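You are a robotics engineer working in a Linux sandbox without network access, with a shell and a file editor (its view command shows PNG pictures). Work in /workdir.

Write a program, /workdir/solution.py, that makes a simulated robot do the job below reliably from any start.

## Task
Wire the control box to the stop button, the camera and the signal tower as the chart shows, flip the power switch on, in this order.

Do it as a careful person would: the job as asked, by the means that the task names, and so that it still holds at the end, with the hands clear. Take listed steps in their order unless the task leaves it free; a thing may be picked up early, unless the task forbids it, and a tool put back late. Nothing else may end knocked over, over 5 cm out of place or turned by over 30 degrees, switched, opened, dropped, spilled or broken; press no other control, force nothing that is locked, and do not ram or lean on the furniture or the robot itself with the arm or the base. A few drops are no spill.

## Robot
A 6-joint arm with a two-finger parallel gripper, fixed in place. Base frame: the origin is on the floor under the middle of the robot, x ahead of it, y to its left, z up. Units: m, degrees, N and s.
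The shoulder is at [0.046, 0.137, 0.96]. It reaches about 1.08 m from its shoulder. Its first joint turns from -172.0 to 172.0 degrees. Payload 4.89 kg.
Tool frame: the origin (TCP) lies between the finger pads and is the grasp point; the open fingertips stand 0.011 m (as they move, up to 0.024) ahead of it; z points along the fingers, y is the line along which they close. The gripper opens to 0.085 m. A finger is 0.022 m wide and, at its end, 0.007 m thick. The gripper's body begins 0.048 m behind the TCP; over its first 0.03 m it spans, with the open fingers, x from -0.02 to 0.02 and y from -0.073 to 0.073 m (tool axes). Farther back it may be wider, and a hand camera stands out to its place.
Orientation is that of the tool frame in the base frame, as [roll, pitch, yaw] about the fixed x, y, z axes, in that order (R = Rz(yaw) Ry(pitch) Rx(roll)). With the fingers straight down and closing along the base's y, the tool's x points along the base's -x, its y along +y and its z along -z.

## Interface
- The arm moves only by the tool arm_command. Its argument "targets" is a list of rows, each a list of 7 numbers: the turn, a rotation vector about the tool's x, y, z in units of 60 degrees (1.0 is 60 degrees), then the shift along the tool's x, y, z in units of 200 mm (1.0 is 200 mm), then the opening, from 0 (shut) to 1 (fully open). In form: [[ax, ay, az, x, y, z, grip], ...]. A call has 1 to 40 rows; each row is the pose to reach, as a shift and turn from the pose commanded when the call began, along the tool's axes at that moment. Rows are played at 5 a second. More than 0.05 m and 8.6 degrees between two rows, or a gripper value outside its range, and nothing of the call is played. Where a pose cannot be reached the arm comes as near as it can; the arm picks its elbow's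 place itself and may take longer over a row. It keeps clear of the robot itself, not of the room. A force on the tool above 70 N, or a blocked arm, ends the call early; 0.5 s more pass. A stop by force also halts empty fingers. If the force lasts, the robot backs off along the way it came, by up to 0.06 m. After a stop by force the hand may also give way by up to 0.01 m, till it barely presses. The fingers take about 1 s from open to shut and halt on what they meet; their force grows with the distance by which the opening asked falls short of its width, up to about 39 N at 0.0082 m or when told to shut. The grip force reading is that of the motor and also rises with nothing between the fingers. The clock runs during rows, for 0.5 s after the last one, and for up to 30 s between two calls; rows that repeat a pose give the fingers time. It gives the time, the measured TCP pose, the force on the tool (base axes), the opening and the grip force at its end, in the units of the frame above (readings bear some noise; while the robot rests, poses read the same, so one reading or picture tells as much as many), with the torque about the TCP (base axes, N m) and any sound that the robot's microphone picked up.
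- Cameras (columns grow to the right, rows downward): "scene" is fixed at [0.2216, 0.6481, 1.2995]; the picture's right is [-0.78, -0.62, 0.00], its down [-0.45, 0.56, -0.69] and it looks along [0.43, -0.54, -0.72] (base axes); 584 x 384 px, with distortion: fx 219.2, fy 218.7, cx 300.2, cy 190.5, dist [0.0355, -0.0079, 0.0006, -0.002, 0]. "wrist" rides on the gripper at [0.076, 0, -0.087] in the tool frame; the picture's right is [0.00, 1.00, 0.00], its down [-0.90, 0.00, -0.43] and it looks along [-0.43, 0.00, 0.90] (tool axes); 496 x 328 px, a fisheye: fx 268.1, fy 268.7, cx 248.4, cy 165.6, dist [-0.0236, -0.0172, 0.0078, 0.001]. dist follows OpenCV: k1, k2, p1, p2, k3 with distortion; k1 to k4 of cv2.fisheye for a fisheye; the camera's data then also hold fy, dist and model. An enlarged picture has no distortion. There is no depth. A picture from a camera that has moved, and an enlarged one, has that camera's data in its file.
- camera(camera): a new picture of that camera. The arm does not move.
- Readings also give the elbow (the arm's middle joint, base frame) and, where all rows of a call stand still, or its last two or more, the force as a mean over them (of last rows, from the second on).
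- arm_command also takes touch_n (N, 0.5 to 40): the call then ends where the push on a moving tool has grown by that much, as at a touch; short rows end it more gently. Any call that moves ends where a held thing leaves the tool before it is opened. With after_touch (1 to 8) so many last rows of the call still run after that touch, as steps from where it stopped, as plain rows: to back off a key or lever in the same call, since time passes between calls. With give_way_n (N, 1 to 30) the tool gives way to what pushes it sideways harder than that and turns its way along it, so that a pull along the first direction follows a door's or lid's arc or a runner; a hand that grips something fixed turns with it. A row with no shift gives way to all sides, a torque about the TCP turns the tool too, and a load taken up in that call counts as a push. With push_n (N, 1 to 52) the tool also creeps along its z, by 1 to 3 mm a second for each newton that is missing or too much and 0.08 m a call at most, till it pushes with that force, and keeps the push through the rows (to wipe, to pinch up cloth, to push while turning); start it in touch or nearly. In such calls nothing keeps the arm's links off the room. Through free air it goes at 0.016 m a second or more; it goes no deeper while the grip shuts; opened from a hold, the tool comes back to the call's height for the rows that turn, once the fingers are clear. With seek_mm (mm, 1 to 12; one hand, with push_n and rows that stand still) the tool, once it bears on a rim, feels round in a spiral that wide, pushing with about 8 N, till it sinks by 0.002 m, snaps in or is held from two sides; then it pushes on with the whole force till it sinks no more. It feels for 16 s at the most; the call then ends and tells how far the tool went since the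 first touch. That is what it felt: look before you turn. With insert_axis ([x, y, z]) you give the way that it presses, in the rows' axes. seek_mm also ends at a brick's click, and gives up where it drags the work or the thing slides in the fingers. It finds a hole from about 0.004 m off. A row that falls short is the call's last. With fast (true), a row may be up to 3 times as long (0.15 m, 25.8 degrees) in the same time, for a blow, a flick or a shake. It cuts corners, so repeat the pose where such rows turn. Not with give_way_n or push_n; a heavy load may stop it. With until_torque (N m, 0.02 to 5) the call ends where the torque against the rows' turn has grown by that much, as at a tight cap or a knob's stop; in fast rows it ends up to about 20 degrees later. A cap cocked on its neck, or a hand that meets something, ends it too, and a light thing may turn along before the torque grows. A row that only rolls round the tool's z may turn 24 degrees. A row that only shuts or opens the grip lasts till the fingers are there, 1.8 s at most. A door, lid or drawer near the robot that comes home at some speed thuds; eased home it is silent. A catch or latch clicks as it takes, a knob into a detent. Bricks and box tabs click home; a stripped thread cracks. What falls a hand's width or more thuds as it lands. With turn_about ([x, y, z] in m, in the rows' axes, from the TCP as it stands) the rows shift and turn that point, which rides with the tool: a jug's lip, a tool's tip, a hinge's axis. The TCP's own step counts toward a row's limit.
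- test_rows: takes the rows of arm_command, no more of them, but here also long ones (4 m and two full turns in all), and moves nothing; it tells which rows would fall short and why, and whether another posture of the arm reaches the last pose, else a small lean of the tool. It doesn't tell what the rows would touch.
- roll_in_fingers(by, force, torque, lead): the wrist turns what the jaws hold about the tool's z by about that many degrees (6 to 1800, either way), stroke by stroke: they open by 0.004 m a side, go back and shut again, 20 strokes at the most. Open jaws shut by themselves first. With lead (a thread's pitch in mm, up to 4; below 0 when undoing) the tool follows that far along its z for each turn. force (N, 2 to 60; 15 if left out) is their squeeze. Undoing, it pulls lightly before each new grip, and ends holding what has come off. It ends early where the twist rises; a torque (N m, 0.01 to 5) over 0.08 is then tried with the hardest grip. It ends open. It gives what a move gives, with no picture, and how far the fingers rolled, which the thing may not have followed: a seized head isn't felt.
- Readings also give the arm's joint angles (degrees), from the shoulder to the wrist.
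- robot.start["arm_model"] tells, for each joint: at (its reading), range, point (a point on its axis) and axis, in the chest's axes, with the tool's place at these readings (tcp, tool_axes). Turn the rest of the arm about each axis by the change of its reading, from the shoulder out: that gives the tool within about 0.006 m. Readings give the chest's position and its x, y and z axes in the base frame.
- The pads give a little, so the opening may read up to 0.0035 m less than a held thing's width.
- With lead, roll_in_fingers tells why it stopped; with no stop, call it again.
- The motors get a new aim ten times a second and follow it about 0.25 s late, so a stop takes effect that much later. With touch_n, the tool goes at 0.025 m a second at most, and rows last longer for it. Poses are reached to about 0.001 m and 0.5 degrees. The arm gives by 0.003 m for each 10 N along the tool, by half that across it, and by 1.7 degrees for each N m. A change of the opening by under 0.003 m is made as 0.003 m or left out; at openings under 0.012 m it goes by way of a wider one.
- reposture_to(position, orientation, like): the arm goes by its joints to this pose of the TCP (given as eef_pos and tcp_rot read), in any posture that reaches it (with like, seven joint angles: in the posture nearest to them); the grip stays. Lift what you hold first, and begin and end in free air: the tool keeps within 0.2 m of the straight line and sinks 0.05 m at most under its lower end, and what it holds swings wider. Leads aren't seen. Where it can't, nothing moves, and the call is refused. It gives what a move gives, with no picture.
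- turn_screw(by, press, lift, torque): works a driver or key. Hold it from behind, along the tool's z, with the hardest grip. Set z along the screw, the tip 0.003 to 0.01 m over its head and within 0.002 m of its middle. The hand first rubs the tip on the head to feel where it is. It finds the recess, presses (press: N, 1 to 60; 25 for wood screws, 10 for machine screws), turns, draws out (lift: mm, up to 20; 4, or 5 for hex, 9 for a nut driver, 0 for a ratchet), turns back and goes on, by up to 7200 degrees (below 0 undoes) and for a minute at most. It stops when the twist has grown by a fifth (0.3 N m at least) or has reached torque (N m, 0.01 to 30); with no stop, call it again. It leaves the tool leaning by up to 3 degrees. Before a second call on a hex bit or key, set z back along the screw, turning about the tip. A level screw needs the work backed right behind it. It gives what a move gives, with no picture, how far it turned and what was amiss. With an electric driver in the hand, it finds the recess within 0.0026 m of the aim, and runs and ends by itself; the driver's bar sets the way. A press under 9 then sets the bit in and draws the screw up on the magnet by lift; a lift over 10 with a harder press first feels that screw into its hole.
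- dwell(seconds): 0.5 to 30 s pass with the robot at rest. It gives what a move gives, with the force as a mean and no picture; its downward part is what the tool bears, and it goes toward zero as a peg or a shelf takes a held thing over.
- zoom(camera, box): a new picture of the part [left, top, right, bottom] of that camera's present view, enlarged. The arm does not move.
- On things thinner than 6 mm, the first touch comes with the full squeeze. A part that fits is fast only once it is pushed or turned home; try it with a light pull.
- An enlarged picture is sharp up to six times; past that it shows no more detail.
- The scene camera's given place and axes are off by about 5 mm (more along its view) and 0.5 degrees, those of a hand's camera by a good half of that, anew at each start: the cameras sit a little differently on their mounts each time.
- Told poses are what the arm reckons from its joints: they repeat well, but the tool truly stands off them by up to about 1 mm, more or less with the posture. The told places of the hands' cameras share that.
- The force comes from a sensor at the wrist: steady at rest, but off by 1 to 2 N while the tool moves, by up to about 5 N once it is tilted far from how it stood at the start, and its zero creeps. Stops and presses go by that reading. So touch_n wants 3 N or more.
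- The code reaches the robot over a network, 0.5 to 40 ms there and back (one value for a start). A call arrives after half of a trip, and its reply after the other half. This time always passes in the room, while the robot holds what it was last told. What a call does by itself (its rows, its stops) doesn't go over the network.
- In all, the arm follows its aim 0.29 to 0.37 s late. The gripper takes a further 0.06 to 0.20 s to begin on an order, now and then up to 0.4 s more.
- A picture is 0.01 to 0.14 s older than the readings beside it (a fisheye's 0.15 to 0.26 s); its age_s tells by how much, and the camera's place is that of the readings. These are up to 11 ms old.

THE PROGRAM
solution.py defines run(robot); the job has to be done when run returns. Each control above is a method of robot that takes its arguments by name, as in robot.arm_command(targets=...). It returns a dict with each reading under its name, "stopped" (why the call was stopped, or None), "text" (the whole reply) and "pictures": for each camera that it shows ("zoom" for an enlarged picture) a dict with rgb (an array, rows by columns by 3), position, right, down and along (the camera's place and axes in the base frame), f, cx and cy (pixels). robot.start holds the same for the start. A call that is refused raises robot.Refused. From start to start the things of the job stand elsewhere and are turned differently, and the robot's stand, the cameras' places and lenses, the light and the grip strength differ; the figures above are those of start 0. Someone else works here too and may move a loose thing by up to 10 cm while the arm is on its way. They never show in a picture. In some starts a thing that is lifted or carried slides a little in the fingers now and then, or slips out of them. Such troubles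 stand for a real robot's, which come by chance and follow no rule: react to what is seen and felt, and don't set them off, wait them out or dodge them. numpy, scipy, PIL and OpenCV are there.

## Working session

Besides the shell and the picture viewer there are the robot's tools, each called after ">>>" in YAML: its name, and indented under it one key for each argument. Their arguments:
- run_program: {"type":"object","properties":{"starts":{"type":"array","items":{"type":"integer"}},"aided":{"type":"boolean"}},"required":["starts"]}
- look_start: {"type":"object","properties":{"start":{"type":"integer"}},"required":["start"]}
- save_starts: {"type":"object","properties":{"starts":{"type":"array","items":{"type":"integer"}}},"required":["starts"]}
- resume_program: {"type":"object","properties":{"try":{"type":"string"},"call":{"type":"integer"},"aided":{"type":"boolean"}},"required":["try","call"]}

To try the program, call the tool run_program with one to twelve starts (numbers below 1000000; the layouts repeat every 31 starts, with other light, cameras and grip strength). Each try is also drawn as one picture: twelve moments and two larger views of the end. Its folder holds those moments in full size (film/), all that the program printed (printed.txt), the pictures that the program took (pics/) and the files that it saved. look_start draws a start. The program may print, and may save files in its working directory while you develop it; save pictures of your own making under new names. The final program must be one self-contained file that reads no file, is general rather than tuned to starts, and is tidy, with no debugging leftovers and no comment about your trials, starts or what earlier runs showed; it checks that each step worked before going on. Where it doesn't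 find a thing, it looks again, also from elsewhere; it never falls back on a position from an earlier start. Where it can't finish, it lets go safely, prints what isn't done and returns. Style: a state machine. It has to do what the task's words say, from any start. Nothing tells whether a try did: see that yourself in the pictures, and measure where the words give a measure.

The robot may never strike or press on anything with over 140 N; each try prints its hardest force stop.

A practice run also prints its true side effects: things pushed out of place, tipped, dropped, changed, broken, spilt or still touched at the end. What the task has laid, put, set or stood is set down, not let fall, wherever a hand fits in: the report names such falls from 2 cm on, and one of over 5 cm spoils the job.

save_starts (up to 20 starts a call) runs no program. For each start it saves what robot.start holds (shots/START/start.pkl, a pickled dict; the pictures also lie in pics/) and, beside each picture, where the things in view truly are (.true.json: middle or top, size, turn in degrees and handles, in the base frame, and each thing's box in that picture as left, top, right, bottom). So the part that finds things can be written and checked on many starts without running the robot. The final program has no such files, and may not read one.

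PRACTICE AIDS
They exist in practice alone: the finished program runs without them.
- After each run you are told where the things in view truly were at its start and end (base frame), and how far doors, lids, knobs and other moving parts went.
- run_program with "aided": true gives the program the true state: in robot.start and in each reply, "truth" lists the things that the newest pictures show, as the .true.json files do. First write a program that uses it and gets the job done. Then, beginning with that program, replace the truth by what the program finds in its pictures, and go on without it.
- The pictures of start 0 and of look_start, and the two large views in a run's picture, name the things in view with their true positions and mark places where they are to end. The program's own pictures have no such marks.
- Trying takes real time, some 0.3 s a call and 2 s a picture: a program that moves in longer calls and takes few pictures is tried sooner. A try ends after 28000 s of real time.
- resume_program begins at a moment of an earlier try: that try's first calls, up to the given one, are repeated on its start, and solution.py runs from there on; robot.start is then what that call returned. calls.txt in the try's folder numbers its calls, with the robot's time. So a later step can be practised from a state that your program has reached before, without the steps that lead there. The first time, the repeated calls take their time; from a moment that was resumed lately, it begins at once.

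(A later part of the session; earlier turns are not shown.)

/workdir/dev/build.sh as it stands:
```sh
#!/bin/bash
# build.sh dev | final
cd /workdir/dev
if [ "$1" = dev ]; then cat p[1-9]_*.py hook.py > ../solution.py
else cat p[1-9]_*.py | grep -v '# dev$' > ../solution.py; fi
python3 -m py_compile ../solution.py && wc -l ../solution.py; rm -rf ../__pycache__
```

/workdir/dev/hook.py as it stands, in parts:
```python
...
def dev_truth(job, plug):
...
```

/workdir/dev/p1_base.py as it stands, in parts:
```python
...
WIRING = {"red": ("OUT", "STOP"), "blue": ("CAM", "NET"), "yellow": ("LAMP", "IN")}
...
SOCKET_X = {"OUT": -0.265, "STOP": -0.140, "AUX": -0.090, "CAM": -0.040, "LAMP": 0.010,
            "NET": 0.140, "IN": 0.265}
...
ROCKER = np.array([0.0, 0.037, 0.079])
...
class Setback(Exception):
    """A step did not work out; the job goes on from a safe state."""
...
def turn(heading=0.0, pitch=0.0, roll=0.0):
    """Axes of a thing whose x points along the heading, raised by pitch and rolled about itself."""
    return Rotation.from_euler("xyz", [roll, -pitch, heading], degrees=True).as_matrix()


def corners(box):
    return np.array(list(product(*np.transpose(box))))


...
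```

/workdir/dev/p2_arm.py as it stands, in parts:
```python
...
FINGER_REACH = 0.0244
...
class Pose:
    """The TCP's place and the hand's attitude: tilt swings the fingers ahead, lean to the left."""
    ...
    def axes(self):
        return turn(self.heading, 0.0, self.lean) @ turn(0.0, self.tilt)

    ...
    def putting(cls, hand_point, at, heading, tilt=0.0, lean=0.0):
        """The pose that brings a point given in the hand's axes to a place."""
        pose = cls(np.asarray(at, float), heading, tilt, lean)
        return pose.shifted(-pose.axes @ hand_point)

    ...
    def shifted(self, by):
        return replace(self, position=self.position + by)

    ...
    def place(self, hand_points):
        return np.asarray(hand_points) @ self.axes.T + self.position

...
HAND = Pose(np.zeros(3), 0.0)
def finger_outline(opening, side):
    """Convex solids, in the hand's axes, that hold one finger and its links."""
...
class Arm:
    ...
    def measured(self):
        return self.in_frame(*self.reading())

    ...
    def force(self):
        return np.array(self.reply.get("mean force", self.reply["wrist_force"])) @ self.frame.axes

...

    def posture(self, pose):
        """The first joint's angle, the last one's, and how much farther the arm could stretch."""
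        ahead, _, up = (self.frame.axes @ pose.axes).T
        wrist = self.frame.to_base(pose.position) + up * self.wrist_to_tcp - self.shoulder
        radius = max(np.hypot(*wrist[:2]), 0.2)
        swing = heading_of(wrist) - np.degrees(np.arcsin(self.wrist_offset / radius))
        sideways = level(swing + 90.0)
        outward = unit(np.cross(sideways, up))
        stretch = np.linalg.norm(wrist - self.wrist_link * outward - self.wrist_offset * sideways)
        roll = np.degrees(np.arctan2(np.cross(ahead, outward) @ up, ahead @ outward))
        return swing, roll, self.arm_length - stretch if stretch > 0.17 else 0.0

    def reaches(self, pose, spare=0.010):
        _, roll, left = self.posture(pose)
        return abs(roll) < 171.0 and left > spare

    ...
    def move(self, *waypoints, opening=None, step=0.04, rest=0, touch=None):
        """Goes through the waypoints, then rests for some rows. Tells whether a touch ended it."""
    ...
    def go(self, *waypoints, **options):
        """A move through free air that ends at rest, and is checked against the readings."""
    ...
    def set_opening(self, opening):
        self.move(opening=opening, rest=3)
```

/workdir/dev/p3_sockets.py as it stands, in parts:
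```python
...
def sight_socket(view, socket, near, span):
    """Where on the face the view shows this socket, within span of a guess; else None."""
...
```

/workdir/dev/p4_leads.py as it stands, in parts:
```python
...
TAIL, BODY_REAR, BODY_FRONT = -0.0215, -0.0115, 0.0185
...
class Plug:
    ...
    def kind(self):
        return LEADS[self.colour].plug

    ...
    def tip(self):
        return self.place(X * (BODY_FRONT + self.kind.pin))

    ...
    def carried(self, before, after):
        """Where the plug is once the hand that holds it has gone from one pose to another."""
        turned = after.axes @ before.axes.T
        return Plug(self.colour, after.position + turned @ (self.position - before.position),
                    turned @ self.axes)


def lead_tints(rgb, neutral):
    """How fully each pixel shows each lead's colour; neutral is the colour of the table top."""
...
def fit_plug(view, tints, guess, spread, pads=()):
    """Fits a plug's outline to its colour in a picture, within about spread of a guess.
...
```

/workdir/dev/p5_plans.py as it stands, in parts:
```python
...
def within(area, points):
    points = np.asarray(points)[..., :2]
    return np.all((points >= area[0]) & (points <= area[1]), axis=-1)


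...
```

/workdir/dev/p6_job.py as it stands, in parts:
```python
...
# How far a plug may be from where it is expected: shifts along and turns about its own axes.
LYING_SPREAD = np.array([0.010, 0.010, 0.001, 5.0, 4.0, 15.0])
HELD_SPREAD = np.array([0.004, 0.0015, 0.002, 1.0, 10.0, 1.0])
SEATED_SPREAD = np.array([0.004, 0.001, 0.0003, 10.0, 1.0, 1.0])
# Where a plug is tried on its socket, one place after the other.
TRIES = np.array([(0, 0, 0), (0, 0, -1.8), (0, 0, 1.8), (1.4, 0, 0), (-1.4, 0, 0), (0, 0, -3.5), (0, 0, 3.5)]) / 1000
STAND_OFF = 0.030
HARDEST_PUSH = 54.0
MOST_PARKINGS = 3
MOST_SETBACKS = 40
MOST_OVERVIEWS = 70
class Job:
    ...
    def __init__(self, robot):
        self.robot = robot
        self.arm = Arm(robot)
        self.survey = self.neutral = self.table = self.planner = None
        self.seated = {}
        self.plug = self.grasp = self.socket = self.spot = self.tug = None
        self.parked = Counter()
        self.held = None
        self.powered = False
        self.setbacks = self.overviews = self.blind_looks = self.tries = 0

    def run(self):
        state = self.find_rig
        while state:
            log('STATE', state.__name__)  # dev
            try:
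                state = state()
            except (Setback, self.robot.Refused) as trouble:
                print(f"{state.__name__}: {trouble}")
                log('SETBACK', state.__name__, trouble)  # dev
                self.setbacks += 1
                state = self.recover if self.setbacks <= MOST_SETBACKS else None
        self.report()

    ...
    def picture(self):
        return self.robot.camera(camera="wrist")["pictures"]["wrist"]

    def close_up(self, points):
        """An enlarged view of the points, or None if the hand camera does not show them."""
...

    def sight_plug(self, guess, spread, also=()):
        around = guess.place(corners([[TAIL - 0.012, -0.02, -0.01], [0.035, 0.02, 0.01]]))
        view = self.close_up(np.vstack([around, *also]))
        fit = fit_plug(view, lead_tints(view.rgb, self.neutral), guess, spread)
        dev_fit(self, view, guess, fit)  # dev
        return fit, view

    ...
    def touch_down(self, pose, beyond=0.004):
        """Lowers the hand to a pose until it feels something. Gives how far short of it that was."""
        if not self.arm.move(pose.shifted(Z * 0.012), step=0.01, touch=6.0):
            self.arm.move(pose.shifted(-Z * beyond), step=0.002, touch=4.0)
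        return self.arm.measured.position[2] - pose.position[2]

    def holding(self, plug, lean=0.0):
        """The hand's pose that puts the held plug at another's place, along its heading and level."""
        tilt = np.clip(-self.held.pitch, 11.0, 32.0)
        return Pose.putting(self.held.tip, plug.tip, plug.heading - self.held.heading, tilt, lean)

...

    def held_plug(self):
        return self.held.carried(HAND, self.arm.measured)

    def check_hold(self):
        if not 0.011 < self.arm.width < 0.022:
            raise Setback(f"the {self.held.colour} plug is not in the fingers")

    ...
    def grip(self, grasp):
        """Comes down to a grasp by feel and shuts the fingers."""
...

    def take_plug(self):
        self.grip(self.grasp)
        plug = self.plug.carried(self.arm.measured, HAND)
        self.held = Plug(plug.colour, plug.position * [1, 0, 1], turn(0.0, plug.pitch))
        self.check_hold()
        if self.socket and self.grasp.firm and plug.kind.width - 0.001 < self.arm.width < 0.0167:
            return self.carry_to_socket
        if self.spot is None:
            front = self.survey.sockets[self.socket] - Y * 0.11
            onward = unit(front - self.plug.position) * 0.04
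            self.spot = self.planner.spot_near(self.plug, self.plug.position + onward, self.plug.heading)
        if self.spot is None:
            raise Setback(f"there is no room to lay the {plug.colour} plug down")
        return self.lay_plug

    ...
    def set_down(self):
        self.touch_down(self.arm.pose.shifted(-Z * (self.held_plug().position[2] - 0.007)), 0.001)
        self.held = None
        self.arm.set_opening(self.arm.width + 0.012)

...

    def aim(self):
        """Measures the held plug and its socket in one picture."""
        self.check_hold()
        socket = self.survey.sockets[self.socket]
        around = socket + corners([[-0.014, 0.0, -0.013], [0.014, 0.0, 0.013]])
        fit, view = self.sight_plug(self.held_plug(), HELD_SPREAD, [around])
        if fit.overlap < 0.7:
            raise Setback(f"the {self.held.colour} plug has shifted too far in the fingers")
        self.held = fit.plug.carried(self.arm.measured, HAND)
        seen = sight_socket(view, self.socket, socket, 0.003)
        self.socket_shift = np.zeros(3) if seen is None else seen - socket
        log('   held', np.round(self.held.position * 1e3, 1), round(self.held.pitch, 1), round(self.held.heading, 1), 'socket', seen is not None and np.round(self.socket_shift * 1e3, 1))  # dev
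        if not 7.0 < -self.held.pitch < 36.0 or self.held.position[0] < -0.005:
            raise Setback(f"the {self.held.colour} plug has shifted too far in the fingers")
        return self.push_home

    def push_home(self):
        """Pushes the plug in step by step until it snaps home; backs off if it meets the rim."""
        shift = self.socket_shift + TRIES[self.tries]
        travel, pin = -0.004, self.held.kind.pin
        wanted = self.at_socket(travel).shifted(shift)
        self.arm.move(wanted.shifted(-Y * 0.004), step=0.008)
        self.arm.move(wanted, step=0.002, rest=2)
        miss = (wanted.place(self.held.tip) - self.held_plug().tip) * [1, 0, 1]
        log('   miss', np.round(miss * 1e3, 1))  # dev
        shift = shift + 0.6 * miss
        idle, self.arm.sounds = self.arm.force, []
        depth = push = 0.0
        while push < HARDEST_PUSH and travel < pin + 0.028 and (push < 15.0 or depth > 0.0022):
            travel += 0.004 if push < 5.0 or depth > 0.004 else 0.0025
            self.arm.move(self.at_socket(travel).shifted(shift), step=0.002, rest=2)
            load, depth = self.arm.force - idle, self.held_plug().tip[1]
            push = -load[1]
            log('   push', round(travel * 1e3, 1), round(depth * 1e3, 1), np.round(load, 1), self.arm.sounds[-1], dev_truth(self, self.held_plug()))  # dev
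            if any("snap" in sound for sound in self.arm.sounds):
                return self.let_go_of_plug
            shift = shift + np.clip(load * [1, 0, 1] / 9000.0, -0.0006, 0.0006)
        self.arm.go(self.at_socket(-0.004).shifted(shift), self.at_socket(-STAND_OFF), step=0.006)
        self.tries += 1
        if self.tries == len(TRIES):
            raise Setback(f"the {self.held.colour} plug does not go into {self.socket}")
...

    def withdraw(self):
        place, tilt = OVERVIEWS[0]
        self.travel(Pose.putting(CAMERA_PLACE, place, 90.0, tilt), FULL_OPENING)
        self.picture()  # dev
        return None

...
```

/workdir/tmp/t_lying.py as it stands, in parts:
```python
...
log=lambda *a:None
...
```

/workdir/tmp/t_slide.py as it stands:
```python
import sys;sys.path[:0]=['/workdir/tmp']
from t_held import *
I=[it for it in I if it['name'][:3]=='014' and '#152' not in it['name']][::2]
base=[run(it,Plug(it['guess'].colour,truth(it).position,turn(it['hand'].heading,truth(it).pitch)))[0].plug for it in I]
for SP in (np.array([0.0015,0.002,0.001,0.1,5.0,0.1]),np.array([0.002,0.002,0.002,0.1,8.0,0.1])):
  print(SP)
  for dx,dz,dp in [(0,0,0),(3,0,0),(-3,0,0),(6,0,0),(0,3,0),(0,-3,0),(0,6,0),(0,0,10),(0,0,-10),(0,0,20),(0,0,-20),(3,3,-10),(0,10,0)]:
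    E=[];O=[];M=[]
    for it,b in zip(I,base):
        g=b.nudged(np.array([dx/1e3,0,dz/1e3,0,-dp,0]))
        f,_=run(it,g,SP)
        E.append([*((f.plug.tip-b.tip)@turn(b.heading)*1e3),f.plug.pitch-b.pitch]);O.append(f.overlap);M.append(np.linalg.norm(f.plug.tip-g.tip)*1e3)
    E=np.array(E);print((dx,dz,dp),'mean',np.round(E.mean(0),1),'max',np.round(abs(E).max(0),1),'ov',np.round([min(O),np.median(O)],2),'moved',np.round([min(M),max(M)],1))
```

View /workdir/tmp/a.png

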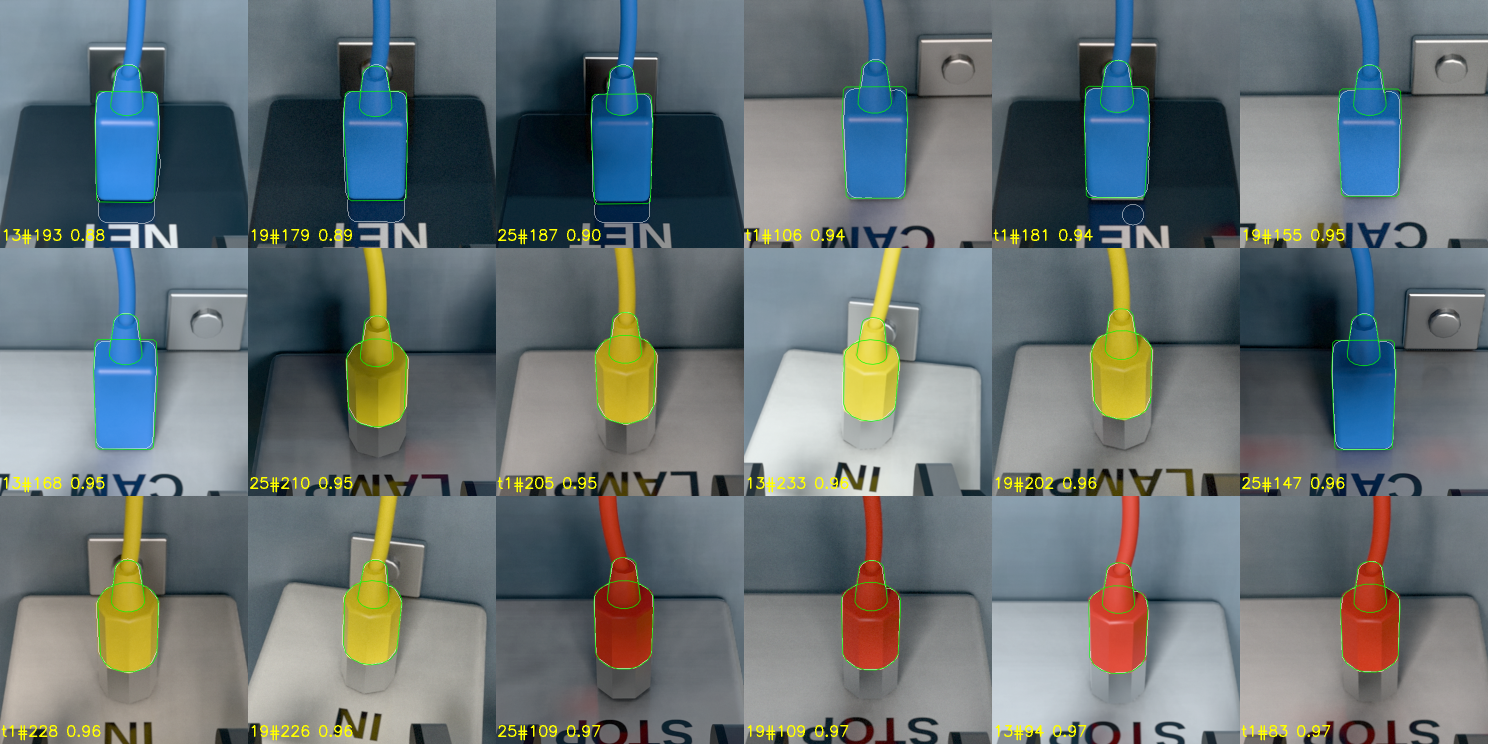

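```bash
cd /workdir && python3 tmp/t_held.py '014_*' | cut -c1-30,62-130 && python3 - <<'E'
s=open('dev/p6_job.py').read()
def rep(a,b,n=1):
    global s
    assert s.count(a)>=1,a
    s=s.replace(a,b)
rep('''LYING_SPREAD = np.array([0.010, 0.010, 0.001, 5.0, 4.0, 15.0])
HELD_SPREAD = np.array([0.004, 0.0015, 0.002, 1.0, 10.0, 1.0])
SEATED_SPREAD = np.array([0.004, 0.001, 0.0003, 10.0, 1.0, 1.0])''','''LYING_SPREAD = np.array([0.010, 0.010, 0.001, 3.0, 4.0, 15.0])
HELD_SPREAD = np.array([0.0015, 0.002, 0.0015, 0.1, 7.0, 0.1])
SEATED_SPREAD = np.array([0.004, 0.001, 0.0003, 1.0, 1.0, 1.0])''')
rep('''HARDEST_PUSH = 54.0
''','''HARDEST_PUSH = 54.0
PAST_THE_RIM = 0.0032
''')
rep('''        self.survey = self.neutral = self.table = self.planner = None
        self.seated = {}
        self.plug = self.grasp = self.socket = self.spot = self.tug = None
        self.parked = Counter()
        self.held = None
        self.powered = False
''','''        self.survey = self.lens = self.neutral = self.table = self.planner = None
        self.plug = self.grasp = self.socket = self.spot = self.tug = None
        self.held = None                # the plug in the fingers, in the hand's axes
        self.socket_shift = np.zeros(3)
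        self.seated = {}                # for each socket, the plug that is home in it
        self.in_doubt = None            # a socket in which a plug may have been left loose
        self.parked = Counter()
        self.powered = False
''')
rep('''                state = self.recover if self.setbacks <= MOST_SETBACKS else None
''','''                state = self.recover if self.setbacks <= MOST_SETBACKS + 3 else None
''')
rep('''    def sight_plug(self, guess, spread, also=()):
        around = guess.place(corners([[TAIL - 0.012, -0.02, -0.01], [0.035, 0.02, 0.01]]))
        view = self.close_up(np.vstack([around, *also]))
        fit = fit_plug(view, lead_tints(view.rgb, self.neutral), guess, spread)
''','''    def sight_plug(self, guess, spread, also=()):
        around = guess.place(corners([[TAIL - 0.012, -0.02, -0.01], [0.035, 0.02, 0.01]]))
        view = self.close_up(np.vstack([around, *also]))
        pads = [self.arm.measured.place(finger_outline(self.arm.width, side)[0]) for side in (-1, 1) if self.held]
        fit = fit_plug(view, lead_tints(view.rgb, self.neutral), guess, spread, pads)
''')
rep('''        return Pose.putting(self.held.tip, plug.tip, plug.heading - self.held.heading, tilt, lean)''','''        return Pose.putting(self.held.tip, plug.tip, plug.heading, tilt, lean)''')
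rep('''    def take_plug(self):
        self.grip(self.grasp)
        plug = self.plug.carried(self.arm.measured, HAND)
        self.held = Plug(plug.colour, plug.position * [1, 0, 1], turn(0.0, plug.pitch))
        self.check_hold()
        if self.socket and self.grasp.firm and plug.kind.width - 0.001 < self.arm.width < 0.0167:
''','''    def note_hold(self):
        """Notes where the chosen plug sits in the fingers that have just shut on it."""
        plug = self.plug.carried(self.arm.measured, HAND)
        self.held = Plug(plug.colour, plug.position * [1, 0, 1], turn(0.0, plug.pitch))
        self.check_hold()

    def take_plug(self):
        self.grip(self.grasp)
        self.note_hold()
        if self.socket and self.grasp.firm and self.plug.kind.width - 0.001 < self.arm.width < 0.0167:
''')
rep('''no room to lay the {plug.colour} plug down''','''no room to lay the {self.plug.colour} plug down''')
a=s.index('    def aim(self):'); b=s.index('    def withdraw(self):')
s=s[:a]+'''    def aim(self):
        """Measures the held plug and its socket in one picture."""
        self.check_hold()
        socket = self.survey.sockets[self.socket]
        around = socket + corners([[-0.014, 0.0, -0.013], [0.014, 0.0, 0.013]])
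        fit, view = self.sight_plug(self.held_plug(), HELD_SPREAD, [around])
        held = fit.plug.carried(self.arm.measured, HAND)
        log('   held', np.round(held.position * 1e3, 1), round(held.pitch, 1))  # dev
        if fit.overlap < 0.88 or not 7.0 < -held.pitch < 36.0 or not within(FIRM_HOLD, held.position[::2]):
            raise Setback(f"the {held.colour} plug has shifted too far in the fingers")
        seen = sight_socket(view, self.socket, socket, 0.003)
        self.held, self.socket_shift = held, np.zeros(3) if seen is None else seen - socket
        log('   socket', seen is not None and np.round(self.socket_shift * 1e3, 1))  # dev
        return self.push_home

    def push_home(self):
        """Pushes the plug in step by step until it snaps home; backs off if it meets the rim."""
        shift = self.socket_shift + TRIES[self.tries]
        travel, pin = -0.004, self.held.kind.pin
        wanted = self.at_socket(travel).shifted(shift)
        self.arm.move(wanted.shifted(-Y * 0.004), step=0.008)
        self.arm.move(wanted, step=0.002, rest=2)
        miss = (wanted.place(self.held.tip) - self.held_plug().tip) * [1, 0, 1]
        log('   miss', np.round(miss * 1e3, 1))  # dev
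        shift = shift + 0.6 * miss
        idle, self.arm.sounds, self.in_doubt = self.arm.force, [], self.socket
        depth = push = 0.0
        while push < HARDEST_PUSH and depth < pin + 0.006 and (push < 15.0 or depth > PAST_THE_RIM):
            travel += 0.004 if push < 5.0 or (depth > PAST_THE_RIM and push < 30.0) else 0.0025
            if travel > pin + 0.03:
                break
            self.arm.move(self.at_socket(travel).shifted(shift), step=0.002, rest=2)
            load, depth = self.arm.force - idle, self.held_plug().tip[1]
            push = -load[1]
            log('   push', round(travel * 1e3, 1), round(depth * 1e3, 1), np.round(load, 1), self.arm.sounds[-1], dev_truth(self, self.held_plug()))  # dev
            if self.arm.heard("snap"):
                return self.let_go_of_plug
            shift = shift + np.clip(load * [1, 0, 1] / 9000.0, -0.0006, 0.0006)
        self.arm.go(self.at_socket(-0.004).shifted(shift), self.at_socket(-STAND_OFF), step=0.006)
        self.tries += 1
        if self.tries == len(TRIES):
            raise Setback(f"the {self.held.colour} plug does not go into {self.socket}")
        return self.aim

    def let_go_of_plug(self):
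        """Takes the push off the plug that has snapped home, opens and backs away."""
        self.seated[self.socket] = Plug.seated(self.held.colour, self.survey.sockets[self.socket])
        for _ in range(3):
            if -self.arm.force[1] < 4.0:
                break
            self.arm.move(self.arm.pose.shifted(Y * (self.arm.force[1] + 2.0) / 3000.0), step=0.003, rest=2)
        self.held = None
        self.arm.set_opening(0.030)
        pose = self.arm.pose
        self.arm.go(pose.shifted(pose.axes[:, 2] * 0.03), pose.shifted(LOOK_BACK), step=0.015)
        return self.inspect_socket

    def socket_grasp(self, socket):
        """A plug that is home in the socket, and the hand's pose that would hold it."""
        colour = next(colour for colour, sockets in WIRING.items() if socket in sockets)
        plug = Plug.seated(colour, self.survey.sockets[socket])
        return plug, self.leaning(Plug(colour, -Z * 0.021, turn(0.0, -20.0)), plug)

    def sight_seated(self, socket):
        """The plug that a close look shows at a socket, if any, and whether it is home."""
        plug, pose = self.socket_grasp(socket)
        if np.linalg.norm(pose.shifted(LOOK_BACK).position - self.arm.pose.position) > 0.03:
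            self.travel(pose.shifted(LOOK_BACK), 0.030)
        fit, _ = self.sight_plug(plug, SEATED_SPREAD)
        short = plug.position - fit.plug.position
        if fit.overlap < 0.7 or abs(short[0]) > 0.004:
            return None, False
        return fit.plug, short[1] < 0.0022 and socket in self.seated

    def inspect_socket(self):
        """Looks at the socket in doubt; a plug that hangs loosely in it is pushed in anew."""
        self.socket = self.in_doubt
        self.plug, home = self.sight_seated(self.socket)
        if not home:
            self.seated.pop(self.socket, None)
            if self.plug is not None:
                return self.retake_plug
        self.in_doubt = None
        return self.look_over

    def retake_plug(self):
        """Takes a plug that hangs in its socket and draws it back."""
        home, pose = self.socket_grasp(self.socket)
        pose = pose.shifted(self.plug.position - home.position)
        self.arm.move(pose.shifted(pose.axes[:, 2] * 0.03), opening=0.030, step=0.015)
        if self.arm.move(pose, step=0.005, rest=1, touch=6.0):
            raise Setback("the fingers came down on something")
        self.arm.set_opening(0.0)
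        self.note_hold()
        self.arm.go(pose.shifted(-Y * 0.02), self.at_socket(-STAND_OFF), step=0.004)
        self.tries = 0
        return self.aim

    # ------------------------------------------------------------------------------ finishing

    def check_wiring(self):
        """Looks closely at every plug once more before the power goes on."""
        for socket in sorted(self.seated, key=SOCKET_X.get, reverse=True):
            if not self.sight_seated(socket)[1]:
                self.in_doubt = socket
                return self.inspect_socket
        return self.switch_on

    def switch_on(self):
        """Presses the rocker's ON end with the shut fingers, then feels whether it has stayed down."""
        top = Pose(ROCKER + X * 0.008 + Z * (FINGER_REACH + 0.004), 90.0)
        self.travel(top.shifted(Z * 0.04), 0.0)
        idle, self.arm.sounds = self.arm.force, []
        self.touch_down(top, 0.008)
        while not self.arm.heard("click") and self.arm.measured.position[2] > top.position[2] - 0.0034:
            if (self.arm.force - idle)[2] > 45.0 or self.arm.pose.position[2] < top.position[2] - 0.025:
                break
            self.arm.move(self.arm.pose.shifted(-Z * 0.002), rest=2)
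        self.arm.go(top.shifted(Z * 0.013), step=0.01)
        height = self.touch_down(top, 0.008)
        log('   rocker', height, self.arm.heard("click"))  # dev
        self.powered = -0.0062 < height < -0.0022
        if not self.powered:
            raise Setback("the power switch has not gone over")
        return self.withdraw

    def recover(self):
        """Sets down what the fingers hold, and starts again from a look at the table."""
        giving_up = self.setbacks >= MOST_SETBACKS
        if self.survey is None:
            return None if giving_up else self.find_rig
        if self.held is not None and self.arm.width > 0.008:
            back = self.arm.pose.shifted(Y * min(0.0, -0.085 - self.held_plug().position[1]))
            if not (self.arm.move(back, step=0.01, touch=12.0) and self.in_doubt):
                self.set_down()
        self.held = None
        self.arm.set_opening(max(self.arm.opening, self.arm.width + 0.010))
        if giving_up:
            return self.withdraw
        return self.inspect_socket if self.in_doubt else self.look_over

'''+s[b:]
a=s.index('    def holding(self'); b=s.index('    def held_plug(self):')
s=s[:a]+'''    def leaning(self, held, seated):
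        """The hand's pose that has a held plug home; a round one may be rolled, to spare the arm."""
        tilt = np.clip(-held.pitch, 11.0, 32.0)
        leans = (0.0, 10.0, -10.0, 20.0, -20.0) if held.kind.round_pin else (0.0,)
        poses = [Pose.putting(held.tip, seated.tip, seated.heading, tilt, lean) for lean in leans]
        return next((pose for pose in poses if self.arm.reaches(pose, 0.04)),
                    max(poses, key=lambda pose: self.arm.posture(pose)[2]))

    def at_socket(self, depth):
        """The hand's pose that has the held plug's tip so deep in its socket."""
        seated = Plug.seated(self.held.colour, self.survey.sockets[self.socket])
        return self.leaning(self.held, seated).shifted(Y * (depth - seated.kind.pin))

'''+s[b:]
rep('''STAND_OFF = 0.030
''','''# Where, ahead of the TCP and above it, the middle of a plug must be for a hard push.
FIRM_HOLD = np.array([[-0.005, -0.0255], [0.008, -0.010]])
STAND_OFF = 0.030
LOOK_BACK = np.array([0.0, -0.02, 0.06])
''')
open('dev/p6_job.py','w').write(s)
s=open('dev/p2_arm.py').read()
rep('''    def posture(self, pose):''','''    def heard(self, sound):
        return any(sound in heard for heard in self.sounds)

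    def posture(self, pose):''')
open('dev/p2_arm.py','w').write(s)
E
dev/build.sh dev
cat > tmp/sum.py <<'E'
import sys,glob,re
for d in sorted(glob.glob('/workdir/runs/'+sys.argv[1]),key=lambda d:(d.split('/')[-1][:3],int(d.split('start')[-1]))):
    try: L=open(d+'/log.txt').read().splitlines()
    except: print(d,'no log'); continue
    st=[l.split()[1] for l in L if l.startswith('STATE')]
    snaps=[]
    for i,l in enumerate(L):
        if l.startswith('   push') and 'snap' in l:
            prev=[-float(re.search(r'\[\s*\S+\s+(\S+)',x).group(1)) for x in L[max(0,i-30):i+1] if x.startswith('   push')][-3:]
            snaps.append(int(max(prev)))
    t=[re.search(r't=(\S+)',l).group(1) for l in L if l.startswith('#') and ' t=' in l][-1]
    print(d.split('/')[-1],'t',t,[l for l in L if l.startswith('real')],{k:st.count(k) for k in ('look_over','lay_plug','pull_cord','push_home','retake_plug')},snaps,[l[10:17]+l[-6:] for l in L if 'rocker' in l])
    for i,l in enumerate(L):
        if l.startswith('SETBACK'):
            n=[x.split()[0] for x in L[:i] if x.startswith('#')]
            print('     ',n[-1] if n else '',l[8:150])
E
```

```text
start1#47      red    0.1s ov .0       fit [ 1.  -1.4  0. ]   0.9       lat -0.8
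start1#72      red    0.1s ov          fit [ 1.7 -0.8 -0.3]   0.6       lat -1.0
start1#95      blue   0.1s ov .8       fit [ 0.9 -1.  -0.1]  -0.4       lat -0.9
start1#118     blue   0.1s ov .1       fit [ 2.1 -1.1 -0.4]   0.1       lat -0.8
start1#126     blue   0.1s ov          fit [ 0.9 -0.  -0. ]   0.2       lat -0.3
start1#134     blue   0.1s ov          fit [ 1.7 -0.6 -0.4]   0.1       lat -0.7
start1#152     blue   0.2s ov .0       fit [17.9 -5.9  9. ]  20.4       lat -5.8
start1#170     blue   0.1s ov .1       fit [ 0.5 -1.2 -0. ]  -0.3       lat -1.0
start1#193     yellow 0.1s ov          fit [ 1.3 -0.8  0.7]   1.3       lat -1.1
start1#217     yellow 0.1s ov .1       fit [ 0.3 -0.9  0.4]  -0.1       lat -0.7
start13#59     red    0.1s ov .0       fit [ 1.2 -0.5  0. ]   1.6       lat 0.3
start13#82     red    0.1s ov .0       fit [ 0.7  0.2 -0.1]   1.9       lat 0.8
start13#156    blue   0.1s ov .8       fit [ 0.2  0.  -0.8]  -0.6       lat 0.6
start13#180    blue   0.1s ov .1       fit [ 0.7 -0.1 -1.1]  -0.7       lat 0.7
start13#219    yellow 0.1s ov .0       fit [-0.  -0.8  1.1]   3.0       lat 0.2
start13#267    yellow 0.1s ov .9       fit [ 0.  -0.8  0.8]   1.9       lat 0.4
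start19#61     red    0.1s ov .0       fit [ 1.6  1.  -1. ]   0.2       lat 1.4
start19#98     red    0.1s ov .8       fit [ 1.1  1.8 -0.5]  -0.3       lat 1.5
start19#144    blue   0.1s ov .8       fit [ 2.2  1.1 -0.1]  -0.4       lat 0.9
start19#167    blue   0.1s ov .0       fit [ 1.3  1.3 -0.4]   0.0       lat 1.8
start19#191    yellow 0.1s ov .0       fit [ 1.7  1.1 -0.2]   0.4       lat 1.0
start19#214    yellow 0.1s ov .0       fit [ 1.4  1.9 -0.1]   0.3       lat 1.6
start25#44     red    0.1s ov .0       fit [ 0.1 -0.1  0.9]   1.5       lat 0.2
start25#62     red    0.1s ov .2       fit [ 0.7 -1.3  0.8]   1.0       lat 0.3
start25#99     red    0.1s ov .2       fit [ 0.5 -0.9  0.4]  -0.4       lat 0.1
start25#135    blue   0.1s ov .0       fit [ 0.4 -0.9  0.1]  -0.2       lat 0.1
start25#159    blue   0.1s ov .1       fit [ 1.2 -0.3 -0.1]   1.1       lat 0.1
start25#167    blue   0.1s ov .1       fit [ 0.1 -0.7  0.4]  -0.2       lat 0.2
start25#173    blue   0.1s ov .0       fit [-0.2 -0.6  0.3]  -0.7       lat 0.2
start25#199    yellow 0.1s ov .1       fit [ 0.4 -0.2  0.5]   1.0       lat -0.2
start25#222    yellow 0.1s ov .1       fit [ 0.3 -0.6 -0.3]   0.3       lat 0.3
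1557 ../solution.py
```

>>> run_program:
  starts: [3,5,7,11,14,24,15,26,27,29,2,4]
  aided: true

```text
start 3: the program ran to its end; ended at 353 s after 196 calls; force stops 0; side effects: none; picture: runs/015_start3/film.png
truly, at the start (base frame, m): red lead middle [0.432, 0.649, 0.743]; red plug middle [0.256, 0.669, 0.748], turned 83.0 degrees; red plug middle [0.609, 0.627, 0.748], turned -97.0 degrees; blue lead middle [0.487, 0.542, 0.743]; blue plug middle [0.284, 0.572, 0.746], turned 81.0 degrees; blue plug middle [0.689, 0.511, 0.746], turned -99.0 degrees; yellow lead middle [0.542, 0.452, 0.743]; yellow plug middle [0.309, 0.456, 0.747], turned 88.0 degrees; yellow plug middle [0.774, 0.442, 0.747], turned -92.0 degrees; power switch middle [0.445, 0.733, 0.816], turned to -10.0 degrees (shut -10.0, open 10.0)
truly, at the end (base frame, m): red lead middle [0.255, 0.588, 0.762]; red plug middle [0.18, 0.68, 0.78], turned 0.0 degrees; red plug middle [0.305, 0.68, 0.78], turned 0.0 degrees; blue lead middle [0.504, 0.58, 0.759]; blue plug middle [0.405, 0.681, 0.78], turned 0.0 degrees; blue plug middle [0.585, 0.681, 0.78], turned 0.0 degrees; yellow lead middle [0.589, 0.572, 0.758]; yellow plug middle [0.455, 0.679, 0.78], turned 0.0 degrees; yellow plug middle [0.71, 0.68, 0.78], turned -1.0 degrees; power switch middle [0.445, 0.733, 0.816], turned to 10.0 degrees (shut -10.0, open 10.0); wiring chart middle [0.506, 0.947, 0.873], turned -3.0 degrees
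truly, parts that move: power switch turns from -10 (shut) to 10 (open) degrees: -10 at the start, -10 to 10 on the way, 10 at the end
All three leads are wired and the power is on.

start 5: the program ran to its end; ended at 454 s after 249 calls; force stops 0; side effects: none; picture: runs/015_start5/film.png
truly, at the start (base frame, m): red lead middle [0.663, 0.189, 0.743]; red plug middle [0.522, 0.297, 0.748], turned 52.0 degrees; red plug middle [0.801, 0.079, 0.748], turned -132.0 degrees; blue lead middle [0.717, 0.065, 0.744]; blue plug middle [0.624, 0.248, 0.749], turned 23.0 degrees; blue plug middle [0.818, -0.111, 0.746], turned -153.0 degrees; yellow lead middle [0.66, 0.103, 0.744]; yellow plug middle [0.457, 0.218, 0.747], turned 61.0 degrees; yellow plug middle [0.866, -0.003, 0.747], turned -117.0 degrees; power switch middle [0.797, 0.168, 0.816], turned to -10.0 degrees (shut -10.0, open 10.0)
truly, at the end (base frame, m): red lead middle [0.55, 0.208, 0.764]; red plug middle [0.572, 0.318, 0.78], turned -45.0 degrees; red plug middle [0.661, 0.23, 0.78], turned -46.0 degrees; blue lead middle [0.732, 0.017, 0.759]; blue plug middle [0.732, 0.159, 0.78], turned -45.0 degrees; blue plug middle [0.86, 0.033, 0.78], turned -45.0 degrees; yellow lead middle [0.785, -0.047, 0.758]; yellow plug middle [0.767, 0.123, 0.78], turned -45.0 degrees; yellow plug middle [0.947, -0.057, 0.78], turned -46.0 degrees; power switch middle [0.797, 0.168, 0.816], turned to 10.0 degrees (shut -10.0, open 10.0); wiring chart middle [0.972, 0.24, 0.873], turned -39.0 degrees
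truly, parts that move: power switch turns from -10 (shut) to 10 (open) degrees: -10 at the start, -10 to 10 on the way, 10 at the end
All three leads are wired and the power is on.

start 7: the program ran to its end; ended at 439 s after 245 calls; force stops 0; side effects: none; picture: runs/015_start7/film.png
truly, at the start (base frame, m): red lead middle [0.199, 0.641, 0.743]; red plug middle [0.021, 0.643, 0.748], turned 89.0 degrees; red plug middle [0.376, 0.637, 0.748], turned -91.0 degrees; blue lead middle [0.208, 0.574, 0.743]; blue plug middle [0.004, 0.589, 0.746], turned 86.0 degrees; blue plug middle [0.412, 0.558, 0.746], turned -94.0 degrees; yellow lead middle [0.467, 0.494, 0.743]; yellow plug middle [0.236, 0.52, 0.747], turned 83.0 degrees; yellow plug middle [0.697, 0.461, 0.747], turned -97.0 degrees
truly, at the end (base frame, m): red lead middle [0.106, 0.588, 0.763]; red plug middle [0.03, 0.679, 0.781], turned 1.0 degrees; red plug middle [0.156, 0.68, 0.78], turned 1.0 degrees; blue lead middle [0.355, 0.58, 0.759]; blue plug middle [0.255, 0.681, 0.78], turned 0.0 degrees; blue plug middle [0.435, 0.681, 0.78], turned 0.0 degrees; yellow lead middle [0.439, 0.572, 0.758]; yellow plug middle [0.305, 0.679, 0.78], turned 0.0 degrees; yellow plug middle [0.56, 0.679, 0.78], turned -1.0 degrees; power switch middle [0.295, 0.732, 0.816], turned to 10.0 degrees (shut -10.0, open 10.0); wiring chart middle [0.225, 0.917, 0.873], turned 0.0 degrees
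truly, parts that move: power switch turns from -10 (shut) to 10 (open) degrees: -10 at the start, -10 to 10 on the way, 10 at the end
choose: a yellow plug is not in sight
choose: a yellow plug is not in sight
All three leads are wired and the power is on.

start 11: the program ran to its end; ended at 353 s after 197 calls; force stops 0; side effects: none; picture: runs/015_start11/film.png
truly, at the start (base frame, m): red lead middle [0.699, 0.115, 0.743]; red plug middle [0.552, 0.215, 0.748], turned 56.0 degrees; red plug middle [0.846, 0.015, 0.748], turned -124.0 degrees; blue lead middle [0.725, -0.059, 0.743]; blue plug middle [0.596, 0.1, 0.746], turned 39.0 degrees; blue plug middle [0.853, -0.218, 0.746], turned -141.0 degrees; yellow lead middle [0.641, -0.06, 0.743]; yellow plug middle [0.477, 0.106, 0.747], turned 44.0 degrees; yellow plug middle [0.8, -0.229, 0.747], turned -136.0 degrees; power switch middle [0.868, 0.097, 0.816], turned to -10.0 degrees (shut -10.0, open 10.0)
truly, at the end (base frame, m): red lead middle [0.629, 0.131, 0.761]; red plug middle [0.643, 0.247, 0.78], turned -45.0 degrees; red plug middle [0.731, 0.158, 0.78], turned -46.0 degrees; blue lead middle [0.803, -0.053, 0.759]; blue plug middle [0.804, 0.089, 0.78], turned -45.0 degrees; blue plug middle [0.931, -0.038, 0.78], turned -45.0 degrees; yellow lead middle [0.856, -0.118, 0.758]; yellow plug middle [0.838, 0.053, 0.78], turned -45.0 degrees; yellow plug middle [1.017, -0.128, 0.78], turned -46.0 degrees; power switch middle [0.868, 0.097, 0.816], turned to 10.0 degrees (shut -10.0, open 10.0); wiring chart middle [0.918, 0.313, 0.873], turned -39.0 degrees
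truly, parts that move: power switch turns from -10 (shut) to 10 (open) degrees: -10 at the start, -10 to 10 on the way, 10 at the end
All three leads are wired and the power is on.

start 14: the program ran to its end; ended at 451 s after 249 calls; force stops 0; side effects: none; picture: runs/015_start14/film.png
truly, at the start (base frame, m): red lead middle [0.46, 0.572, 0.743]; red plug middle [0.287, 0.531, 0.748], turned 103.0 degrees; red plug middle [0.633, 0.61, 0.748], turned -77.0 degrees; blue lead middle [0.595, 0.527, 0.743]; blue plug middle [0.395, 0.482, 0.746], turned 102.0 degrees; blue plug middle [0.794, 0.571, 0.746], turned -78.0 degrees; yellow lead middle [0.6, 0.464, 0.743]; yellow plug middle [0.369, 0.437, 0.747], turned 96.0 degrees; yellow plug middle [0.832, 0.485, 0.747], turned -84.0 degrees; power switch middle [0.545, 0.682, 0.816], turned to -10.0 degrees (shut -10.0, open 10.0)
truly, at the end (base frame, m): red lead middle [0.353, 0.537, 0.762]; red plug middle [0.28, 0.629, 0.78], turned 0.0 degrees; red plug middle [0.405, 0.629, 0.78], turned -1.0 degrees; blue lead middle [0.618, 0.535, 0.758]; blue plug middle [0.505, 0.631, 0.78], turned 0.0 degrees; blue plug middle [0.685, 0.631, 0.78], turned 0.0 degrees; yellow lead middle [0.659, 0.56, 0.763]; yellow plug middle [0.555, 0.629, 0.781], turned 1.0 degrees; yellow plug middle [0.81, 0.629, 0.78], turned -1.0 degrees; power switch middle [0.545, 0.682, 0.816], turned to 10.0 degrees (shut -10.0, open 10.0); wiring chart middle [0.589, 0.869, 0.873], turned -10.0 degrees
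truly, parts that move: power switch turns from -10 (shut) to 10 (open) degrees: -10 at the start, -10 to 10 on the way, 10 at the end
All three leads are wired and the power is on.

start 24: the program ran to its end; ended at 407 s after 228 calls; force stops 0; side effects: none; picture: runs/015_start24/film.png
truly, at the start (base frame, m): red lead middle [0.729, 0.429, 0.743]; red plug middle [0.733, 0.251, 0.748], turned -179.0 degrees; blue lead middle [0.759, 0.161, 0.743]; blue plug middle [0.744, 0.365, 0.746], turned 4.0 degrees; blue plug middle [0.773, -0.043, 0.746], turned -176.0 degrees; yellow lead middle [0.678, 0.133, 0.743]; yellow plug middle [0.678, 0.365, 0.747], turned -1.0 degrees; yellow plug middle [0.671, -0.1, 0.747], turned 179.0 degrees; power switch middle [0.832, 0.305, 0.816], turned to -10.0 degrees (shut -10.0, open 10.0)
truly, at the end (base frame, m): red lead middle [0.688, 0.496, 0.762]; red plug middle [0.779, 0.57, 0.78], turned -90.0 degrees; red plug middle [0.779, 0.445, 0.781], turned -91.0 degrees; blue lead middle [0.68, 0.245, 0.76]; blue plug middle [0.781, 0.345, 0.78], turned -90.0 degrees; blue plug middle [0.781, 0.165, 0.78], turned -90.0 degrees; yellow lead middle [0.672, 0.161, 0.758]; yellow plug middle [0.78, 0.295, 0.78], turned -89.0 degrees; yellow plug middle [0.78, 0.04, 0.78], turned -90.0 degrees; power switch middle [0.832, 0.305, 0.816], turned to 10.0 degrees (shut -10.0, open 10.0); wiring chart middle [1.053, 0.275, 0.873], turned -97.0 degrees
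truly, parts that move: power switch turns from -10 (shut) to 10 (open) degrees: -10 at the start, -10 to 10 on the way, 10 at the end
All three leads are wired and the power is on.

start 15: the program ran to its end; ended at 468 s after 249 calls; force stops 0; side effects: none; picture: runs/015_start15/film.png
truly, at the start (base frame, m): red lead middle [0.453, 0.623, 0.743]; red plug middle [0.275, 0.622, 0.748], turned 90.0 degrees; red plug middle [0.631, 0.622, 0.748], turned -90.0 degrees; blue lead middle [0.552, 0.534, 0.743]; blue plug middle [0.349, 0.557, 0.746], turned 84.0 degrees; blue plug middle [0.756, 0.511, 0.746], turned -97.0 degrees; yellow lead middle [0.622, 0.584, 0.744]; yellow plug middle [0.401, 0.512, 0.747], turned 107.0 degrees; yellow plug middle [0.846, 0.648, 0.747], turned -73.0 degrees; power switch middle [0.495, 0.733, 0.816], turned to -10.0 degrees (shut -10.0, open 10.0)
truly, at the end (base frame, m): red lead middle [0.306, 0.588, 0.763]; red plug middle [0.23, 0.68, 0.781], turned 1.0 degrees; red plug middle [0.355, 0.68, 0.78], turned 0.0 degrees; blue lead middle [0.555, 0.58, 0.759]; blue plug middle [0.455, 0.681, 0.78], turned 0.0 degrees; blue plug middle [0.635, 0.681, 0.78], turned 0.0 degrees; yellow lead middle [0.639, 0.572, 0.761]; yellow plug middle [0.505, 0.68, 0.78], turned 0.0 degrees; yellow plug middle [0.76, 0.679, 0.781], turned 1.0 degrees; power switch middle [0.495, 0.733, 0.816], turned to 10.0 degrees (shut -10.0, open 10.0); wiring chart middle [0.548, 0.934, 0.873], turned 4.0 degrees
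truly, parts that move: power switch turns from -10 (shut) to 10 (open) degrees: -10 at the start, -10 to 10 on the way, 10 at the end
take_plug: the fingers came down on something
All three leads are wired and the power is on.

start 26: the program ran to its end; ended at 475 s after 264 calls; force stops 0; side effects: none; picture: runs/015_start26/film.png
truly, at the start (base frame, m): red lead middle [0.479, 0.621, 0.743]; red plug middle [0.302, 0.608, 0.748], turned 94.0 degrees; red plug middle [0.656, 0.632, 0.748], turned -86.0 degrees; blue lead middle [0.521, 0.538, 0.744]; blue plug middle [0.317, 0.528, 0.746], turned 93.0 degrees; blue plug middle [0.724, 0.554, 0.747], turned -83.0 degrees; yellow lead middle [0.63, 0.546, 0.743]; yellow plug middle [0.4, 0.577, 0.747], turned 81.0 degrees; yellow plug middle [0.858, 0.506, 0.747], turned -98.0 degrees; power switch middle [0.495, 0.732, 0.816], turned to -10.0 degrees (shut -10.0, open 10.0)
truly, at the end (base frame, m): red lead middle [0.303, 0.587, 0.764]; red plug middle [0.23, 0.679, 0.78], turned 0.0 degrees; red plug middle [0.355, 0.679, 0.781], turned -2.0 degrees; blue lead middle [0.556, 0.58, 0.759]; blue plug middle [0.455, 0.681, 0.78], turned 0.0 degrees; blue plug middle [0.635, 0.681, 0.78], turned 0.0 degrees; yellow lead middle [0.638, 0.572, 0.759]; yellow plug middle [0.505, 0.679, 0.78], turned 0.0 degrees; yellow plug middle [0.76, 0.678, 0.781], turned -1.0 degrees; power switch middle [0.495, 0.732, 0.816], turned to 9.9 degrees (shut -10.0, open 10.0); wiring chart middle [0.511, 0.944, 0.873], turned 8.0 degrees
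truly, parts that move: power switch turns from -10 (shut) to 10 (open) degrees: -10 at the start, -10 to 10 on the way, 9.9 at the end
take_plug: the fingers came down on something
choose: a yellow plug is not in sight
choose: a yellow plug is not in sight
plan_grasp: there is no room to take the yellow lead
choose: a yellow plug is not in sight
choose: a yellow plug is not in sight
All three leads are wired and the power is on.

start 27: the program ran to its end; ended at 458 s after 242 calls; force stops 0; side effects: none; picture: runs/015_start27/film.png
truly, at the start (base frame, m): red lead middle [0.529, 0.614, 0.744]; red plug middle [0.362, 0.56, 0.748], turned 115.0 degrees; red plug middle [0.704, 0.648, 0.747], turned -82.0 degrees; blue lead middle [0.391, 0.579, 0.743]; blue plug middle [0.192, 0.626, 0.746], turned 77.0 degrees; blue plug middle [0.59, 0.531, 0.746], turned -103.0 degrees; yellow lead middle [0.457, 0.557, 0.744]; yellow plug middle [0.231, 0.503, 0.747], turned 102.0 degrees; yellow plug middle [0.685, 0.602, 0.747], turned -77.0 degrees; power switch middle [0.495, 0.733, 0.816], turned to -10.0 degrees (shut -10.0, open 10.0)
truly, at the end (base frame, m): red lead middle [0.304, 0.587, 0.764]; red plug middle [0.23, 0.679, 0.78], turned 0.0 degrees; red plug middle [0.355, 0.679, 0.781], turned -1.0 degrees; blue lead middle [0.555, 0.58, 0.759]; blue plug middle [0.455, 0.68, 0.78], turned 0.0 degrees; blue plug middle [0.635, 0.681, 0.78], turned 0.0 degrees; yellow lead middle [0.639, 0.573, 0.759]; yellow plug middle [0.505, 0.679, 0.78], turned 1.0 degrees; yellow plug middle [0.76, 0.68, 0.78], turned 0.0 degrees; power switch middle [0.495, 0.733, 0.816], turned to 10.0 degrees (shut -10.0, open 10.0); wiring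 chart middle [0.505, 0.942, 0.873], turned -5.0 degrees
truly, parts that move: power switch turns from -10 (shut) to 10 (open) degrees: -10 at the start, -10 to 10 on the way, 10 at the end
All three leads are wired and the power is on.

start 29: the program ran to its end; ended at 568 s after 307 calls; force stops 0; side effects: none; picture: runs/015_start29/film.png
truly, at the start (base frame, m): red lead middle [0.429, 0.615, 0.743]; red plug middle [0.253, 0.595, 0.748], turned 96.0 degrees; red plug middle [0.606, 0.634, 0.748], turned -84.0 degrees; blue lead middle [0.492, 0.649, 0.743]; blue plug middle [0.287, 0.643, 0.746], turned 92.0 degrees; blue plug middle [0.696, 0.654, 0.746], turned -88.0 degrees; yellow lead middle [0.633, 0.503, 0.743]; yellow plug middle [0.4, 0.515, 0.747], turned 86.0 degrees; yellow plug middle [0.865, 0.484, 0.747], turned -94.0 degrees; power switch middle [0.495, 0.733, 0.816], turned to -10.0 degrees (shut -10.0, open 10.0)
truly, at the end (base frame, m): red lead middle [0.307, 0.589, 0.76]; red plug middle [0.23, 0.678, 0.78], turned 0.0 degrees; red plug middle [0.355, 0.68, 0.78], turned 0.0 degrees; blue lead middle [0.556, 0.58, 0.759]; blue plug middle [0.455, 0.681, 0.78], turned 0.0 degrees; blue plug middle [0.635, 0.681, 0.78], turned 0.0 degrees; yellow lead middle [0.639, 0.573, 0.759]; yellow plug middle [0.505, 0.68, 0.78], turned 0.0 degrees; yellow plug middle [0.76, 0.68, 0.78], turned 0.0 degrees; power switch middle [0.495, 0.733, 0.816], turned to 10.0 degrees (shut -10.0, open 10.0); wiring chart middle [0.577, 0.923, 0.873], turned 5.0 degrees
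truly, parts that move: power switch turns from -10 (shut) to 10 (open) degrees: -10 at the start, -10 to 10 on the way, 10 at the end
plan_grasp: there is no room to take the blue lead
plan_grasp: there is no room to take the blue lead
plan_grasp: there is no room to take the blue lead
All three leads are wired and the power is on.

start 2: the program ran to its end; ended at 388 s after 216 calls; force stops 0; side effects: none; picture: runs/015_start2/film.png
truly, at the start (base frame, m): red lead middle [0.416, 0.524, 0.743]; red plug middle [0.238, 0.523, 0.748], turned 90.0 degrees; red plug middle [0.594, 0.522, 0.748], turned -90.0 degrees; blue lead middle [0.514, 0.429, 0.743]; blue plug middle [0.309, 0.433, 0.746], turned 89.0 degrees; blue plug middle [0.718, 0.425, 0.746], turned -91.0 degrees; yellow lead middle [0.575, 0.434, 0.744]; yellow plug middle [0.35, 0.375, 0.747], turned 104.0 degrees; yellow plug middle [0.8, 0.491, 0.747], turned -76.0 degrees; power switch middle [0.545, 0.632, 0.816], turned to -10.0 degrees (shut -10.0, open 10.0)
truly, at the end (base frame, m): red lead middle [0.353, 0.488, 0.762]; red plug middle [0.28, 0.579, 0.78], turned 0.0 degrees; red plug middle [0.405, 0.58, 0.78], turned -1.0 degrees; blue lead middle [0.605, 0.48, 0.759]; blue plug middle [0.505, 0.581, 0.78], turned 0.0 degrees; blue plug middle [0.685, 0.581, 0.78], turned 0.0 degrees; yellow lead middle [0.689, 0.472, 0.758]; yellow plug middle [0.555, 0.58, 0.78], turned 0.0 degrees; yellow plug middle [0.81, 0.579, 0.78], turned -1.0 degrees; power switch middle [0.545, 0.632, 0.816], turned to 10.0 degrees (shut -10.0, open 10.0); wiring chart middle [0.498, 0.858, 0.873], turned 5.0 degrees
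truly, parts that move: power switch turns from -10 (shut) to 10 (open) degrees: -10 at the start, -10 to 10 on the way, 10 at the end
All three leads are wired and the power is on.

start 4: the program ran to its end; ended at 419 s after 224 calls; force stops 0; side effects: none; picture: runs/015_start4/film.png
truly, at the start (base frame, m): red lead middle [0.511, 0.532, 0.744]; red plug middle [0.332, 0.534, 0.747], turned 88.0 degrees; red plug middle [0.686, 0.549, 0.747], turned -83.0 degrees; blue lead middle [0.462, 0.477, 0.743]; blue plug middle [0.261, 0.514, 0.746], turned 77.0 degrees; blue plug middle [0.663, 0.44, 0.746], turned -100.0 degrees; yellow lead middle [0.712, 0.412, 0.743]; yellow plug middle [0.48, 0.429, 0.747], turned 85.0 degrees; yellow plug middle [0.944, 0.389, 0.747], turned -95.0 degrees; power switch middle [0.545, 0.632, 0.816], turned to -10.0 degrees (shut -10.0, open 10.0)
truly, at the end (base frame, m): red lead middle [0.354, 0.488, 0.76]; red plug middle [0.28, 0.579, 0.78], turned 0.0 degrees; red plug middle [0.405, 0.578, 0.78], turned 0.0 degrees; blue lead middle [0.605, 0.48, 0.759]; blue plug middle [0.505, 0.581, 0.78], turned 0.0 degrees; blue plug middle [0.685, 0.58, 0.78], turned 0.0 degrees; yellow lead middle [0.689, 0.472, 0.758]; yellow plug middle [0.555, 0.579, 0.78], turned 0.0 degrees; yellow plug middle [0.81, 0.579, 0.78], turned 0.0 degrees; power switch middle [0.545, 0.632, 0.816], turned to 10.0 degrees (shut -10.0, open 10.0); wiring chart middle [0.623, 0.849, 0.873], turned 1.0 degrees
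truly, parts that move: power switch turns from -10 (shut) to 10 (open) degrees: -10 at the start, -10 to 10 on the way, 10 at the end
All three leads are wired and the power is on.
```

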